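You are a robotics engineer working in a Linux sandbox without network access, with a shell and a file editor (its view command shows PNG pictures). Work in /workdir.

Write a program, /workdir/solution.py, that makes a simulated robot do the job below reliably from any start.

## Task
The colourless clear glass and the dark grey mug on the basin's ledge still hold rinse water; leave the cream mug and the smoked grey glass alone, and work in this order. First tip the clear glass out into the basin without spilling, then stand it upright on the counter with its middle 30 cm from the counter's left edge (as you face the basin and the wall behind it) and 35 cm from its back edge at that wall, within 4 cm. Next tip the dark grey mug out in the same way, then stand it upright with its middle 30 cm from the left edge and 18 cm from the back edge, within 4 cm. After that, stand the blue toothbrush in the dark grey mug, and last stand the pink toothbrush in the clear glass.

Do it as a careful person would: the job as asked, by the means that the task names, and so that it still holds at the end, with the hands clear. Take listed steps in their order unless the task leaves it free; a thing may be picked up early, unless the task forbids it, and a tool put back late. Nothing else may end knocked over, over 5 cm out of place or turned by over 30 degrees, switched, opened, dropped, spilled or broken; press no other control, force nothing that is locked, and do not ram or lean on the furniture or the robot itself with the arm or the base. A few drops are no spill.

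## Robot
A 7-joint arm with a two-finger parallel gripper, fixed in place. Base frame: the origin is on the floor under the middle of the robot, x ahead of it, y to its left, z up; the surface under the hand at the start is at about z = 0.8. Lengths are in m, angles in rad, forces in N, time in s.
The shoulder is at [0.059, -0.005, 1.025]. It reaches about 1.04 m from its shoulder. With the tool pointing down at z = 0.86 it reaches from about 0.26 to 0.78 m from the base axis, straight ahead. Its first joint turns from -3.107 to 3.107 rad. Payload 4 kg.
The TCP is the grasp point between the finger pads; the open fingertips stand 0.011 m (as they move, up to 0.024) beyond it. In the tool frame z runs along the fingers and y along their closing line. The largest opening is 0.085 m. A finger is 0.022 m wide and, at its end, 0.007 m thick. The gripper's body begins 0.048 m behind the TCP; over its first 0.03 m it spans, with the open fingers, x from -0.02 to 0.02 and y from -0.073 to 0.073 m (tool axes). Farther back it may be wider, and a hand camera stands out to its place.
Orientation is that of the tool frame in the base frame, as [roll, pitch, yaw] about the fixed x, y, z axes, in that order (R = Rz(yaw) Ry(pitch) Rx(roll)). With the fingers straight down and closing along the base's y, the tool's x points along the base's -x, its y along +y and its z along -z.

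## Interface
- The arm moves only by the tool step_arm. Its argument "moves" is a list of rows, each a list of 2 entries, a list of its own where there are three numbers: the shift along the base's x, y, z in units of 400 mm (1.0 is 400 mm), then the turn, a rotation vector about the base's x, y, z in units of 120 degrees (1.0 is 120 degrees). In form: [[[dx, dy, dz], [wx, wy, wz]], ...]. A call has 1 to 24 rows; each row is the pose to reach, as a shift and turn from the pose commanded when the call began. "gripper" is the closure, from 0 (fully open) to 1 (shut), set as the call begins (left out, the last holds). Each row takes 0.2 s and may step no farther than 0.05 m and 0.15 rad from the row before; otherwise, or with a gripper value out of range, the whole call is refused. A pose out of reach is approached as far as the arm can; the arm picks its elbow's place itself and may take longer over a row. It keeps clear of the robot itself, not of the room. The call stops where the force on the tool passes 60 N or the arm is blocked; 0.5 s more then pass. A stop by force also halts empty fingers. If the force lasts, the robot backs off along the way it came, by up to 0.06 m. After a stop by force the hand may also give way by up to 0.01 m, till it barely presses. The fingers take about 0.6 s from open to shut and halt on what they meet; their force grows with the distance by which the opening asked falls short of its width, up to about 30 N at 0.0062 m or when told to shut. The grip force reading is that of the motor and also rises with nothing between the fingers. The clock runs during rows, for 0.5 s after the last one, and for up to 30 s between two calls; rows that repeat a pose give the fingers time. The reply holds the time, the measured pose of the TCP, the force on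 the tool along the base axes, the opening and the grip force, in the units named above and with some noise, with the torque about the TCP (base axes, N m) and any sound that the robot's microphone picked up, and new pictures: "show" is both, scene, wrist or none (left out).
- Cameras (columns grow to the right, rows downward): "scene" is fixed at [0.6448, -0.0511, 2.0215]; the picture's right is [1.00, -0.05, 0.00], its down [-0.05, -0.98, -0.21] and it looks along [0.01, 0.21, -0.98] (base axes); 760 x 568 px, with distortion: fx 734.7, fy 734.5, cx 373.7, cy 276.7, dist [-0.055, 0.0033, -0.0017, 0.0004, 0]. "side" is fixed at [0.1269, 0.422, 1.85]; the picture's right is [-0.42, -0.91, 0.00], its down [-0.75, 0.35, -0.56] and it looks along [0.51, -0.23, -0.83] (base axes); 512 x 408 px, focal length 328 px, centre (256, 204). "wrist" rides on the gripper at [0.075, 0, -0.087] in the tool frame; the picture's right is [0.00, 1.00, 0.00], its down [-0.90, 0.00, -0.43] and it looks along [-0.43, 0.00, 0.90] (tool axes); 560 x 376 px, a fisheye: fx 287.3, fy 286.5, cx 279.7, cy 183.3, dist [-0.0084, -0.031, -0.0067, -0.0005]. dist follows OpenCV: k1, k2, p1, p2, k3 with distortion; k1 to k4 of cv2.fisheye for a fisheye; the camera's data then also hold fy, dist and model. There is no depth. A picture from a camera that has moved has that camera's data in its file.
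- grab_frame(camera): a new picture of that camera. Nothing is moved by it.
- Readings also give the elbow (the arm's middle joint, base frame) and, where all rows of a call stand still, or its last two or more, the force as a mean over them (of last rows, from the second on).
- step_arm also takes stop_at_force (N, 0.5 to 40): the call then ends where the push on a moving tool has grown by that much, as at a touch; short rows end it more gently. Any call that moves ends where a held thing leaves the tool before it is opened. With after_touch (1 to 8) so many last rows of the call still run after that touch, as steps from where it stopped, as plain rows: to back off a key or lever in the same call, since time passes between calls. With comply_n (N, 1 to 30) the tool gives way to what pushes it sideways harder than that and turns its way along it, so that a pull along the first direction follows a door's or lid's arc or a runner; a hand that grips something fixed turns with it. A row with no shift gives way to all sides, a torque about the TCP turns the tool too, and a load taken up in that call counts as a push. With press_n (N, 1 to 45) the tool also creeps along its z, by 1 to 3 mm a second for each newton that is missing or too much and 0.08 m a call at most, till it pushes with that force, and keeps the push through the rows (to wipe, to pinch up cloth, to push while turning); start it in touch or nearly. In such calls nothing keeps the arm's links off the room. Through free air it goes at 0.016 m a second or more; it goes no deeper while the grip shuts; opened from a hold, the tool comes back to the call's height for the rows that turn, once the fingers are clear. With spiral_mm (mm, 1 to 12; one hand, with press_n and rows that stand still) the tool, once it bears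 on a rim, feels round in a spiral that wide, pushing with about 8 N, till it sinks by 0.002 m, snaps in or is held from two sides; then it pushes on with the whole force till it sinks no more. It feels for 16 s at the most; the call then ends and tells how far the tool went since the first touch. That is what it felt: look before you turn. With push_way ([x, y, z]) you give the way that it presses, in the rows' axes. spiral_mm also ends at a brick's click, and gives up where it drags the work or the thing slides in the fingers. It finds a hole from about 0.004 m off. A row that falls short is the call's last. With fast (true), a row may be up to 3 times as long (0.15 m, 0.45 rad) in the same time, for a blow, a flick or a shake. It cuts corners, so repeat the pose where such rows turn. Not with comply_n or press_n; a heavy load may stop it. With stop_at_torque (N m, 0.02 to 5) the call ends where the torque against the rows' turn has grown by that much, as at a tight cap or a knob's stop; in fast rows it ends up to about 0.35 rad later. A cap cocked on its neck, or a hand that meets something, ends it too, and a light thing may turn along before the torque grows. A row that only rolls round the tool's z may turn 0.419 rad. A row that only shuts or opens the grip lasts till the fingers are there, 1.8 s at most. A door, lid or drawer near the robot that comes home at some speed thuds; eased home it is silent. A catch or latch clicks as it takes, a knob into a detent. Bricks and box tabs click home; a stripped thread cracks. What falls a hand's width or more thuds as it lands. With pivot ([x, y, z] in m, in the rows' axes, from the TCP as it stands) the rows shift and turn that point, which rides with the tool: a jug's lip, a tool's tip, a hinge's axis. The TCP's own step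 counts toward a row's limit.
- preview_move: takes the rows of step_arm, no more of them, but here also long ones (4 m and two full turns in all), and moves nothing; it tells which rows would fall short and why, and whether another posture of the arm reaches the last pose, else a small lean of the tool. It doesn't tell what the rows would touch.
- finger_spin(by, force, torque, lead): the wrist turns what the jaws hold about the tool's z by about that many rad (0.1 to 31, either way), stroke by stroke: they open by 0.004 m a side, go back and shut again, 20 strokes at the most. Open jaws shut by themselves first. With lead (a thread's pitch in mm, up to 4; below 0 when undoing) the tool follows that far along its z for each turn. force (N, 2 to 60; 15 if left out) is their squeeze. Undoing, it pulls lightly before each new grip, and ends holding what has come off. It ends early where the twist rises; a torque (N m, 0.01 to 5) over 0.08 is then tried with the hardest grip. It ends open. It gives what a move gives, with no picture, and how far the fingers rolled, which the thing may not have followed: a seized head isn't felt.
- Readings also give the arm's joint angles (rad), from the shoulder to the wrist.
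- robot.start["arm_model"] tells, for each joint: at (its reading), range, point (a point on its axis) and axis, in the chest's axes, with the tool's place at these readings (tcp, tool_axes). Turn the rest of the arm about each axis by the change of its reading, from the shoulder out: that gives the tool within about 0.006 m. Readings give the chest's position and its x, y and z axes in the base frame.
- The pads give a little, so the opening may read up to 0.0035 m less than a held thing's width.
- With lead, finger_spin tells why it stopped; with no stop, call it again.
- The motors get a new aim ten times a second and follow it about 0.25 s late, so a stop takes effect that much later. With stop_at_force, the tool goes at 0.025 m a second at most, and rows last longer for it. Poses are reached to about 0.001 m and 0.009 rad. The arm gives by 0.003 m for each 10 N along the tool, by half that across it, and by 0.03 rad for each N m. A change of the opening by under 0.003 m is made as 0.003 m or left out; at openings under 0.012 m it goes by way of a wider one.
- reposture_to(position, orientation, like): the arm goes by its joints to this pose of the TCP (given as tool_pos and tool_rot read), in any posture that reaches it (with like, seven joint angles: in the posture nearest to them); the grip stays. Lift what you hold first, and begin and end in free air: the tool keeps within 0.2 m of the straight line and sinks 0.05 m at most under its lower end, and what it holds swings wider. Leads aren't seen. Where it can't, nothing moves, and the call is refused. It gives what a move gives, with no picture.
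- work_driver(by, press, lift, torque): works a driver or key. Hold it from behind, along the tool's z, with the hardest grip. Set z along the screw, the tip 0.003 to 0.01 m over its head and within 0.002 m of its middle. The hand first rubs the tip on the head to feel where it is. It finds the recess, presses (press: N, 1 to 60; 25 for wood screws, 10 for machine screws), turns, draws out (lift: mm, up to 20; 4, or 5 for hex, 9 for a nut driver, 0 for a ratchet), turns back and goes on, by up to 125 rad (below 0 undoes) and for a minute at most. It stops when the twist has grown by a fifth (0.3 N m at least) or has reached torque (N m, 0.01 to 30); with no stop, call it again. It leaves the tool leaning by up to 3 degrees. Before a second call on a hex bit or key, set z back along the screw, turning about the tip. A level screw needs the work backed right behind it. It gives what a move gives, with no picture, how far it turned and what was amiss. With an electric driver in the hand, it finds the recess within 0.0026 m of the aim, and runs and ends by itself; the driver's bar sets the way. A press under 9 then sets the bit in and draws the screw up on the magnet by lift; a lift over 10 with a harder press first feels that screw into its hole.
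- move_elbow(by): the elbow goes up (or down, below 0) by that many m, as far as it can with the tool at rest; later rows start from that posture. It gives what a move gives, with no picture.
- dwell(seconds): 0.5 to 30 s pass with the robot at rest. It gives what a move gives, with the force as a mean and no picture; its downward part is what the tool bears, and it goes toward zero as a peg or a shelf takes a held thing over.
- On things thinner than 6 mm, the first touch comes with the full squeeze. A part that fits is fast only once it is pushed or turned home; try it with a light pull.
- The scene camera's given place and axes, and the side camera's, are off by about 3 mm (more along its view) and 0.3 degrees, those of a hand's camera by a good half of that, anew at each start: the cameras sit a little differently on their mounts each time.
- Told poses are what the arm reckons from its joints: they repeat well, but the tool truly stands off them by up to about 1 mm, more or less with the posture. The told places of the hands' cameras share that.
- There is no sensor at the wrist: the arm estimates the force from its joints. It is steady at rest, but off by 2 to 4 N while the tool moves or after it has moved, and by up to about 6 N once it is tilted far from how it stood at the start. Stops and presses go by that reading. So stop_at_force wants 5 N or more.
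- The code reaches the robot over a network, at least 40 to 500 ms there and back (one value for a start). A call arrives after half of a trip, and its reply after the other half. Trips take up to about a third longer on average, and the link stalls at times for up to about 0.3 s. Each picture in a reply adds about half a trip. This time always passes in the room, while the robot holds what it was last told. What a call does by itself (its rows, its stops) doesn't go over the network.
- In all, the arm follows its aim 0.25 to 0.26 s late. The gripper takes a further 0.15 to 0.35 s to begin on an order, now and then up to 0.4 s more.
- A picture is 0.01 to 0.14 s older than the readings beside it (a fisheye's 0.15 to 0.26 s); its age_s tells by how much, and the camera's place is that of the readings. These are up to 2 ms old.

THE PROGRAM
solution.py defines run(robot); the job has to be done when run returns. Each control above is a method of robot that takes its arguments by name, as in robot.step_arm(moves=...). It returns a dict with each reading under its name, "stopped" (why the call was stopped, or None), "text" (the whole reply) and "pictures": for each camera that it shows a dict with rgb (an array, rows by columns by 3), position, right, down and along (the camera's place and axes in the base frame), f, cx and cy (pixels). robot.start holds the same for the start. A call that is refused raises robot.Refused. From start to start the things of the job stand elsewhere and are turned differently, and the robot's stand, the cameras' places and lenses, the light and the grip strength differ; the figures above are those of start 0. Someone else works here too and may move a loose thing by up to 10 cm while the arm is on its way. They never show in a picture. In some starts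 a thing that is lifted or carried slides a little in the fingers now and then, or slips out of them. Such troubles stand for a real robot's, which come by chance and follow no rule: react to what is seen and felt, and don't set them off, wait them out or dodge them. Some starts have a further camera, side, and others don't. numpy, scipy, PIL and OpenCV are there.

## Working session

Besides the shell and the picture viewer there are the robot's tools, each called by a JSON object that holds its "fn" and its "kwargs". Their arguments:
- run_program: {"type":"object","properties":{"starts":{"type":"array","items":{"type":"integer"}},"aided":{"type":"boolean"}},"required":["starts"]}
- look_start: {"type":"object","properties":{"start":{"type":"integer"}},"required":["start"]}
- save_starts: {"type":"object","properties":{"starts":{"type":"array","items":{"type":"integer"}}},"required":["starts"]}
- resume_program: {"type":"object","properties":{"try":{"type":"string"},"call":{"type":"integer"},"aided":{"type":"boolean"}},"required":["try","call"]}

Start 0 reads:
time_s: 0.0
tool_pos: [0.3301, -0.1805, 1.2218]
tool_rot: [-3.142, 0.0, 3.141]
wrist_force: [0.0, 0.0, 0.0]
ft_torque: [0.0, 0.0, 0.0]
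grip_width: 0.0853
grasp_force: 0.1
joint angles: [-0.131, 0.045, 0.501, 1.251, -0.023, 1.85, -2.517]
elbow: [0.0811, -0.0091, 1.4451]
chest position: [-0.0, 0.0, 1.0247]
chest axes: [[1.0, -0.0002, 0.0], [0.0002, 1.0, 0.0], [0.0, 0.0, 1.0]]
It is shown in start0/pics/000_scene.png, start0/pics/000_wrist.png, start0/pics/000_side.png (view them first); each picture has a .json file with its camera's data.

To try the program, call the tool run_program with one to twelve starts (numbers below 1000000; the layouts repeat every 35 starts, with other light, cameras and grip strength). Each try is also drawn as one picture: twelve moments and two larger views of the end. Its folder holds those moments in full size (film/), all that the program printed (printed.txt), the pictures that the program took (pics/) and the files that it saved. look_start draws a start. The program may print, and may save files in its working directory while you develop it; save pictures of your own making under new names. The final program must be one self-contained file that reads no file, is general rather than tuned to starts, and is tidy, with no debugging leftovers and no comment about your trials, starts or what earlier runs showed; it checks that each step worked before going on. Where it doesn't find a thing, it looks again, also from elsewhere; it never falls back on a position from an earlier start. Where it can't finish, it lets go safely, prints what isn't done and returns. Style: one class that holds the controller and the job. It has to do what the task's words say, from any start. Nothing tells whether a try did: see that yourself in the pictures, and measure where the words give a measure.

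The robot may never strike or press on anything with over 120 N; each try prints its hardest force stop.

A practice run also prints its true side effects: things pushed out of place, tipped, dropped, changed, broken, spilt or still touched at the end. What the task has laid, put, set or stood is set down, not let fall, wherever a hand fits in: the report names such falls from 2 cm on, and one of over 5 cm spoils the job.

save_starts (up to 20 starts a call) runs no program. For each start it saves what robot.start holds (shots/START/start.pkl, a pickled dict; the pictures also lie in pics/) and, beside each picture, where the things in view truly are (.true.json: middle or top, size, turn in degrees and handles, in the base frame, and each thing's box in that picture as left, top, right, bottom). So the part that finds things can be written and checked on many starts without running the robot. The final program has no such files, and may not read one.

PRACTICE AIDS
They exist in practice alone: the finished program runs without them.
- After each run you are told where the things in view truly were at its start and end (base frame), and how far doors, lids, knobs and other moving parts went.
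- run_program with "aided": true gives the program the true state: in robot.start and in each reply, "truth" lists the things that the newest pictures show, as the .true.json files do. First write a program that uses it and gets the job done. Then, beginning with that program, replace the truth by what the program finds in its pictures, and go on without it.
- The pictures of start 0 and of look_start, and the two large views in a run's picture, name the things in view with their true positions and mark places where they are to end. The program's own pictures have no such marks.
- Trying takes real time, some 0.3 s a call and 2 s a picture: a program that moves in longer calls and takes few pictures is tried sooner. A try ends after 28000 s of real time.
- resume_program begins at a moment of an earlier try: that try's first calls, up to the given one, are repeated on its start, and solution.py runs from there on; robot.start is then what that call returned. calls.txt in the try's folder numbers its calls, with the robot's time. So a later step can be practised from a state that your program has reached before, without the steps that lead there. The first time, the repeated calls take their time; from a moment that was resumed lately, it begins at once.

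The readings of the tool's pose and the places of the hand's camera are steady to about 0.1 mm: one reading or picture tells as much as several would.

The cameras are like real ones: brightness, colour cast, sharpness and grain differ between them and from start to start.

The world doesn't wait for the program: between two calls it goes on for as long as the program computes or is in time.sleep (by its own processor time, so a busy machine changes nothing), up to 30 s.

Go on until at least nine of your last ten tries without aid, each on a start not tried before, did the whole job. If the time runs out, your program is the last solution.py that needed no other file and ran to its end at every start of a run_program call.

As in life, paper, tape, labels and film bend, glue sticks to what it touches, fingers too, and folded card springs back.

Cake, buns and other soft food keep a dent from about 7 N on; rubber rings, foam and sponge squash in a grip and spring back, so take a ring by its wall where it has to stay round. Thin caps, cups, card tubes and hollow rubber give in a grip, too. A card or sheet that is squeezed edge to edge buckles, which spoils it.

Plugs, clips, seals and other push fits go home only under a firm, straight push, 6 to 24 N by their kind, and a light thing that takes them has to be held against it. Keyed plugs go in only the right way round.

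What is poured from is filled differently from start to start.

```bash
cd /workdir; ls -laR . | head -50; cat start0/pics/*.json; nproc; free -g; python3 -V; python3 -c "import cv2, scipy, numpy; print(cv2.__version__, scipy.__version__, numpy.__version__)"; pip list 2>/dev/null
```

```text
.:
total 16
drwxr-xr-x  4 agent agent 4096 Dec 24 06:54 .
drwxr-xr-x 22 root  root  4096 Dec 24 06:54 ..
drwxr-xr-x  2 agent agent 4096 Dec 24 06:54 pics
drwxr-xr-x  3 agent agent 4096 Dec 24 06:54 start0

./pics:
total 8
drwxr-xr-x 2 agent agent 4096 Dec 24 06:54 .
drwxr-xr-x 4 agent agent 4096 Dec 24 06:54 ..

./start0:
total 12
drwxr-xr-x 3 agent agent 4096 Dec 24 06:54 .
drwxr-xr-x 4 agent agent 4096 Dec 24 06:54 ..
drwxr-xr-x 2 agent agent 4096 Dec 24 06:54 pics

./start0/pics:
total 1044
drwxr-xr-x 2 agent agent   4096 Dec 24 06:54 .
drwxr-xr-x 3 agent agent   4096 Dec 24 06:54 ..
-rw-r--r-- 1 agent agent    277 Jan  1  1970 000_scene.json
-rw-r--r-- 1 agent agent 495950 Jan  1  1970 000_scene.png
-rw-r--r-- 1 agent agent    194 Jan  1  1970 000_side.json
-rw-r--r-- 1 agent agent 286965 Jan  1  1970 000_side.png
-rw-r--r-- 1 agent agent    275 Jan  1  1970 000_wrist.json
-rw-r--r-- 1 agent agent 256803 Jan  1  1970 000_wrist.png
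{"position": [0.6448, -0.0511, 2.0215], "right": [0.9987, -0.0502, 0.0], "down": [-0.0491, -0.9764, -0.2105], "along": [0.0106, 0.2102, -0.9776], "f": 734.7, "cx": 373.7, "cy": 276.7, "fy": 734.5, "dist": [-0.055, 0.0033, -0.0017, 0.0004, 0], "model": "radial", "age_s": 0.103}{"position": [0.1269, 0.422, 1.85], "right": [-0.4158, -0.9095, 0.0], "down": [-0.7549, 0.3451, -0.5577], "along": [0.5072, -0.2319, -0.83], "f": 327.5, "cx": 256.0, "cy": 204.0, "age_s": 0.123}{"position": [0.255, -0.1805, 1.3088], "right": [-0.0008, 1.0, -0.0009], "down": [0.9031, 0.0011, 0.4293], "along": [0.4293, -0.0004, -0.9031], "f": 287.3, "cx": 279.7, "cy": 183.3, "fy": 286.5, "dist": [-0.0084, -0.031, -0.0067, -0.0005], "model": "fisheye", "age_s": 0.196}2
               total        used        free      shared  buff/cache   available
Mem:               3           0           3           0           0           3
Swap:              0           0           0
Python 3.13.15
4.12.0 1.16.1 2.3.5
```

View /workdir/start0/pics/000_scene.png

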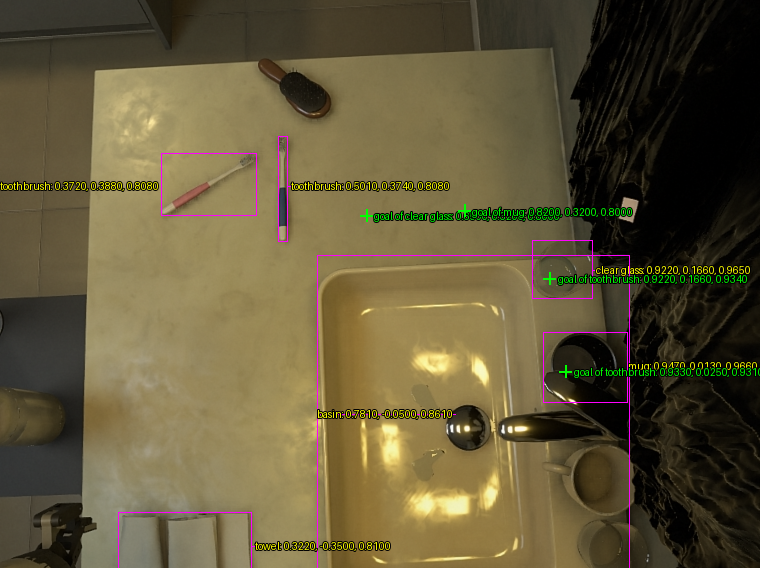

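View /workdir/start0/pics/000_wrist.png

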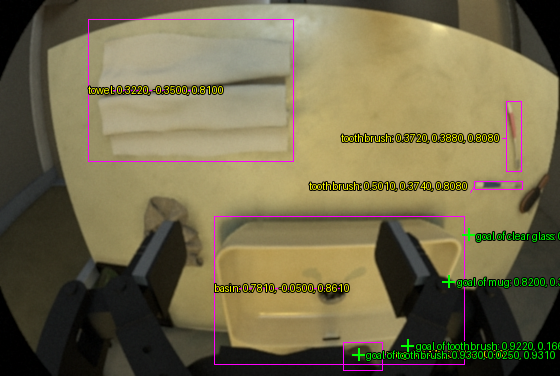

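View /workdir/start0/pics/000_side.png

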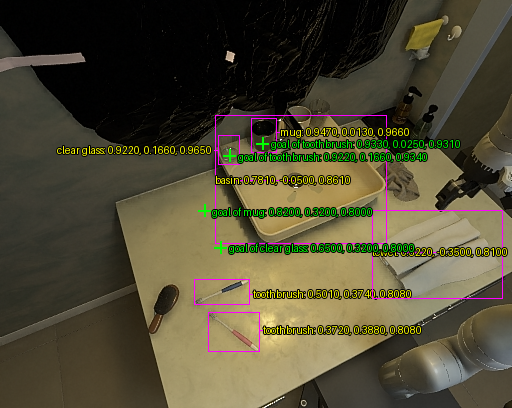

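{"fn": "save_starts", "kwargs": {"starts": [0,1,2,3,4,5,6,7,8,9,10,11,12,13,14,15,16,17,18,19]}}

```text
shots/0: start.pkl, pics/000_scene.true.json, pics/000_wrist.true.json, pics/000_side.true.json
shots/1: start.pkl, pics/000_scene.true.json, pics/000_wrist.true.json, pics/000_side.true.json
shots/2: start.pkl, pics/000_scene.true.json, pics/000_wrist.true.json, pics/000_side.true.json
shots/3: start.pkl, pics/000_scene.true.json, pics/000_wrist.true.json, pics/000_side.true.json
shots/4: start.pkl, pics/000_scene.true.json, pics/000_wrist.true.json, pics/000_side.true.json
shots/5: start.pkl, pics/000_scene.true.json, pics/000_wrist.true.json, pics/000_side.true.json
shots/6: start.pkl, pics/000_scene.true.json, pics/000_wrist.true.json, pics/000_side.true.json
shots/7: start.pkl, pics/000_scene.true.json, pics/000_wrist.true.json, pics/000_side.true.json
shots/8: start.pkl, pics/000_scene.true.json, pics/000_wrist.true.json, pics/000_side.true.json
shots/9: start.pkl, pics/000_scene.true.json, pics/000_wrist.true.json, pics/000_side.true.json
shots/10: start.pkl, pics/000_scene.true.json, pics/000_wrist.true.json, pics/000_side.true.json
shots/11: start.pkl, pics/000_scene.true.json, pics/000_wrist.true.json, pics/000_side.true.json
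shots/12: start.pkl, pics/000_scene.true.json, pics/000_wrist.true.json, pics/000_side.true.json
shots/13: start.pkl, pics/000_scene.true.json, pics/000_wrist.true.json, pics/000_side.true.json
shots/14: start.pkl, pics/000_scene.true.json, pics/000_wrist.true.json, pics/000_side.true.json
shots/15: start.pkl, pics/000_scene.true.json, pics/000_wrist.true.json, pics/000_side.true.json
shots/16: start.pkl, pics/000_scene.true.json, pics/000_wrist.true.json, pics/000_side.true.json
shots/17: start.pkl, pics/000_scene.true.json, pics/000_wrist.true.json, pics/000_side.true.json
shots/18: start.pkl, pics/000_scene.true.json, pics/000_wrist.true.json, pics/000_side.true.json
shots/19: start.pkl, pics/000_scene.true.json, pics/000_wrist.true.json, pics/000_side.true.json
```

```bash
cd /workdir; ls -R shots/0 shots/1; cat shots/0/pics/*.true.json; python3 - <<'E'
import pickle
d=pickle.load(open('shots/0/start.pkl','rb'))
for k,v in d.items():
    if k=='pictures':
        for n,p in v.items(): print(n,{a:(b if a!='rgb' else b.shape) for a,b in p.items()})
    else: print(k,repr(v))
E
```

```text
shots/0:
pics
start.pkl

shots/0/pics:
000_scene.json
000_scene.png
000_scene.true.json
000_side.json
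000_side.png
000_side.true.json
000_wrist.json
000_wrist.png
000_wrist.true.json

shots/1:
pics
start.pkl

shots/1/pics:
000_scene.json
000_scene.png
000_scene.true.json
000_side.json
000_side.png
000_side.true.json
000_wrist.json
000_wrist.png
000_wrist.true.json
{"time_s": 0.0, "things": [{"name": "clear glass", "centre": [0.922, 0.166, 0.965], "size": [0.076, 0.074, 0.085], "yaw": -179.0, "tilt": 0, "foot_top_z": [0.922, 1.007], "box": [532, 240, 592, 298]}, {"name": "basin", "centre": [0.781, -0.05, 0.861], "size": [0.5, 0.434, 0.122], "yaw": -90.0, "tilt": 0, "foot_top_z": [0.8, 0.922], "box": [317, 255, 629, 575]}, {"name": "left counter top", "top": [0.73, 0.36, 0.8], "size": [0.28, 0.44], "yaw": -90.0}, {"name": "mug", "centre": [0.947, 0.013, 0.966], "size": [0.128, 0.09, 0.087], "yaw": -40.0, "tilt": 0, "foot_top_z": [0.922, 1.009], "box": [543, 332, 627, 402]}, {"name": "toothbrush", "centre": [0.501, 0.374, 0.808], "size": [0.19, 0.015, 0.017], "yaw": 89.0, "tilt": 0, "foot_top_z": [0.8, 0.817], "handles": [[0.501, 0.336, 0.804]], "box": [278, 136, 287, 241]}, {"name": "toothbrush", "centre": [0.372, 0.388, 0.808], "size": [0.19, 0.015, 0.017], "yaw": 30.0, "tilt": 0, "foot_top_z": [0.8, 0.817], "handles": [[0.339, 0.369, 0.804]], "box": [161, 153, 256, 215]}, {"name": "towel", "centre": [0.322, -0.35, 0.81], "corners": [[0.431, -0.166, 0.804], [0.232, -0.162, 0.808], [0.192, -0.523, 0.809], [0.432, -0.531, 0.805]], "top_z": 0.829, "own_corners": [[0.232, -0.162, 0.808], [0.192, -0.523, 0.809], [0.432, -0.531, 0.805], [0.431, -0.166, 0.804]], "lies_open": 0.46, "box": [118, 512, 251, 575]}]}{"time_s": 0.0, "things": [{"name": "clear glass", "centre": [0.922, 0.166, 0.965], "size": [0.076, 0.074, 0.085], "yaw": -179.0, "tilt": 0, "foot_top_z": [0.922, 1.007],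 "box": [218, 135, 239, 164]}, {"name": "basin", "centre": [0.781, -0.05, 0.861], "size": [0.5, 0.434, 0.122], "yaw": -90.0, "tilt": 0, "foot_top_z": [0.8, 0.922], "box": [215, 115, 386, 243]}, {"name": "left counter top", "top": [0.73, 0.36, 0.8], "size": [0.28, 0.44], "yaw": -90.0}, {"name": "mug", "centre": [0.947, 0.013, 0.966], "size": [0.128, 0.09, 0.087], "yaw": -40.0, "tilt": 0, "foot_top_z": [0.922, 1.009], "box": [251, 118, 276, 152]}, {"name": "toothbrush", "centre": [0.501, 0.374, 0.808], "size": [0.19, 0.015, 0.017], "yaw": 89.0, "tilt": 0, "foot_top_z": [0.8, 0.817], "handles": [[0.501, 0.336, 0.804]], "box": [194, 279, 249, 304]}, {"name": "toothbrush", "centre": [0.372, 0.388, 0.808], "size": [0.19, 0.015, 0.017], "yaw": 30.0, "tilt": 0, "foot_top_z": [0.8, 0.817], "handles": [[0.339, 0.369, 0.804]], "box": [208, 312, 259, 351]}, {"name": "towel", "centre": [0.322, -0.35, 0.81], "corners": [[0.431, -0.166, 0.804], [0.232, -0.162, 0.808], [0.192, -0.523, 0.809], [0.432, -0.531, 0.805]], "top_z": 0.829, "own_corners": [[0.232, -0.162, 0.808], [0.192, -0.523, 0.809], [0.432, -0.531, 0.805], [0.431, -0.166, 0.804]], "lies_open": 0.46, "box": [372, 210, 502, 298]}]}{"time_s": 0.0, "things": [{"name": "clear glass", "centre": [0.922, 0.166, 0.965], "size": [0.076, 0.074, 0.085], "yaw": -179.0, "tilt": 0, "foot_top_z": [0.922, 1.007]}, {"name": "basin", "centre": [0.781, -0.05, 0.861], "size": [0.5, 0.434, 0.122], "yaw": -90.0, "tilt": 0, "foot_top_z": [0.8, 0.922], "box": [214, 216, 464, 364]}, {"name": "left counter top", "top": [0.73, 0.36, 0.8], "size": [0.28, 0.44], "yaw": -90.0}, {"name": "mug", "centre": [0.947, 0.013, 0.966], "size": [0.128, 0.09, 0.087], "yaw": -40.0, "tilt": 0, "foot_top_z": [0.922, 1.009], "box": [343, 342, 382, 370]}, {"name": "toothbrush",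 "centre": [0.501, 0.374, 0.808], "size": [0.19, 0.015, 0.017], "yaw": 89.0, "tilt": 0, "foot_top_z": [0.8, 0.817], "handles": [[0.501, 0.336, 0.804]], "box": [474, 181, 522, 189]}, {"name": "toothbrush", "centre": [0.372, 0.388, 0.808], "size": [0.19, 0.015, 0.017], "yaw": 30.0, "tilt": 0, "foot_top_z": [0.8, 0.817], "handles": [[0.339, 0.369, 0.804]], "box": [506, 101, 521, 171]}, {"name": "towel", "centre": [0.322, -0.35, 0.81], "corners": [[0.431, -0.166, 0.804], [0.232, -0.162, 0.808], [0.192, -0.523, 0.809], [0.432, -0.531, 0.805]], "top_z": 0.829, "own_corners": [[0.232, -0.162, 0.808], [0.192, -0.523, 0.809], [0.432, -0.531, 0.805], [0.431, -0.166, 0.804]], "lies_open": 0.46, "box": [88, 19, 293, 161]}]}stopped None
text 'time_s: 0.0\ntool_pos: [0.3301, -0.1805, 1.2218]\ntool_rot: [-3.142, 0.0, 3.141]\nwrist_force: [0.0, 0.0, 0.0]\nft_torque: [0.0, 0.0, 0.0]\ngrip_width: 0.0853\ngrasp_force: 0.1\njoint angles: [-0.131, 0.045, 0.501, 1.251, -0.023, 1.85, -2.517]\nelbow: [0.0811, -0.0091, 1.4451]\nchest position: [-0.0, 0.0, 1.0247]\nchest axes: [[1.0, -0.0002, 0.0], [0.0002, 1.0, 0.0], [0.0, 0.0, 1.0]]'
time_s 0.0
tool_pos [0.3301, -0.1805, 1.2218]
tool_rot [-3.142, 0.0, 3.141]
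wrist_force [0.0, 0.0, 0.0]
ft_torque [0.0, 0.0, 0.0]
grip_width 0.0853
grasp_force 0.1
joint angles [-0.131, 0.045, 0.501, 1.251, -0.023, 1.85, -2.517]
elbow [0.0811, -0.0091, 1.4451]
chest position [-0.0, 0.0, 1.0247]
chest axes [[1.0, -0.0002, 0.0], [0.0002, 1.0, 0.0], [0.0, 0.0, 1.0]]
scene {'position': array([ 0.6448, -0.0511,  2.0215]), 'right': array([ 0.9987, -0.0502,  0.    ]), 'down': array([-0.0491, -0.9764, -0.2105]), 'along': array([ 0.0106,  0.2102, -0.9776]), 'f': 734.7, 'cx': 373.7, 'cy': 276.7, 'fy': 734.5, 'dist': array([-0.055 ,  0.0033, -0.0017,  0.0004,  0.    ]), 'model': 'radial', 'age_s': 0.103, 'rgb': (568, 760, 3)}
wrist {'position': array([ 0.255 , -0.1805,  1.3088]), 'right': array([-8.e-04,  1.e+00, -9.e-04]), 'down': array([0.9031, 0.0011, 0.4293]), 'along': array([ 4.293e-01, -4.000e-04, -9.031e-01]), 'f': 287.3, 'cx': 279.7, 'cy': 183.3, 'fy': 286.5, 'dist': array([-0.0084, -0.031 , -0.0067, -0.0005]), 'model': 'fisheye', 'age_s': 0.196, 'rgb': (376, 560, 3)}
side {'position': array([0.1269, 0.422 , 1.85  ]), 'right': array([-0.4158, -0.9095,  0.    ]), 'down': array([-0.7549,  0.3451, -0.5577]), 'along': array([ 0.5072, -0.2319, -0.83  ]), 'f': 327.5, 'cx': 256.0, 'cy': 204.0, 'age_s': 0.123, 'rgb': (408, 512, 3)}
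arm_model {'at': [-0.13125, 0.04573, 0.50126, 1.2514, -0.02339, 1.85057, -2.51607], 'range': [[-3.05433, 3.05433], [-2.19911, 2.19911], [-3.05433, 3.05433], [0.03491, 2.53073], [-3.05433, 3.05433], [-2.04204, 2.04204], [-3.05433, 3.05433]], 'point': [[0.06, 0.0, -0.1284], [0.0593, -0.0053, 0.0], [0.068, -0.0129, 0.2102], [0.0813, -0.009, 0.4202], [0.2474, -0.1212, 0.4775], [0.3301, -0.1807, 0.5067], [0.3302, -0.1805, 0.3392]], 'axis': [[0.0, 0.0, 1.0], [0.1308, 0.9914, 0.0], [-0.0453, 0.006, -0.999], [0.5907, 0.8066, -0.022], [-0.7791, 0.563, -0.2756], [0.5856, 0.8106, 0.0005], [0.0001, -0.0007, 1.0]], 'slides': [False, False, False, False, False, False, False], 'tcp': [0.3301, -0.1804, 0.1972], 'tool_axes': [[-1.0, 0.0001, 0.0001], [0.0001, 1.0, 0.0007], [-0.0001, 0.0007, -1.0]]}
```

{"fn": "save_starts", "kwargs": {"starts": [20,21,22,23,24,25,26,27,28,29,30,31,32,33,34,35,36,37,38,39]}}

```text
shots/20: start.pkl, pics/000_scene.true.json, pics/000_wrist.true.json, pics/000_side.true.json
shots/21: start.pkl, pics/000_scene.true.json, pics/000_wrist.true.json, pics/000_side.true.json
shots/22: start.pkl, pics/000_scene.true.json, pics/000_wrist.true.json, pics/000_side.true.json
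shots/23: start.pkl, pics/000_scene.true.json, pics/000_wrist.true.json, pics/000_side.true.json
shots/24: start.pkl, pics/000_scene.true.json, pics/000_wrist.true.json, pics/000_side.true.json
shots/25: start.pkl, pics/000_scene.true.json, pics/000_wrist.true.json, pics/000_side.true.json
shots/26: start.pkl, pics/000_scene.true.json, pics/000_wrist.true.json, pics/000_side.true.json
shots/27: start.pkl, pics/000_scene.true.json, pics/000_wrist.true.json, pics/000_side.true.json
shots/28: start.pkl, pics/000_scene.true.json, pics/000_wrist.true.json, pics/000_side.true.json
shots/29: start.pkl, pics/000_scene.true.json, pics/000_wrist.true.json, pics/000_side.true.json
shots/30: start.pkl, pics/000_scene.true.json, pics/000_wrist.true.json, pics/000_side.true.json
shots/31: start.pkl, pics/000_scene.true.json, pics/000_wrist.true.json, pics/000_side.true.json
shots/32: start.pkl, pics/000_scene.true.json, pics/000_wrist.true.json, pics/000_side.true.json
shots/33: start.pkl, pics/000_scene.true.json, pics/000_wrist.true.json, pics/000_side.true.json
shots/34: start.pkl, pics/000_scene.true.json, pics/000_wrist.true.json, pics/000_side.true.json
shots/35: start.pkl, pics/000_scene.true.json, pics/000_wrist.true.json, pics/000_side.true.json
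shots/36: start.pkl, pics/000_scene.true.json, pics/000_wrist.true.json, pics/000_side.true.json
shots/37: start.pkl, pics/000_scene.true.json, pics/000_wrist.true.json, pics/000_side.true.json
shots/38: start.pkl, pics/000_scene.true.json, pics/000_wrist.true.json, pics/000_side.true.json
shots/39: start.pkl, pics/000_scene.true.json, pics/000_wrist.true.json, pics/000_side.true.json
```

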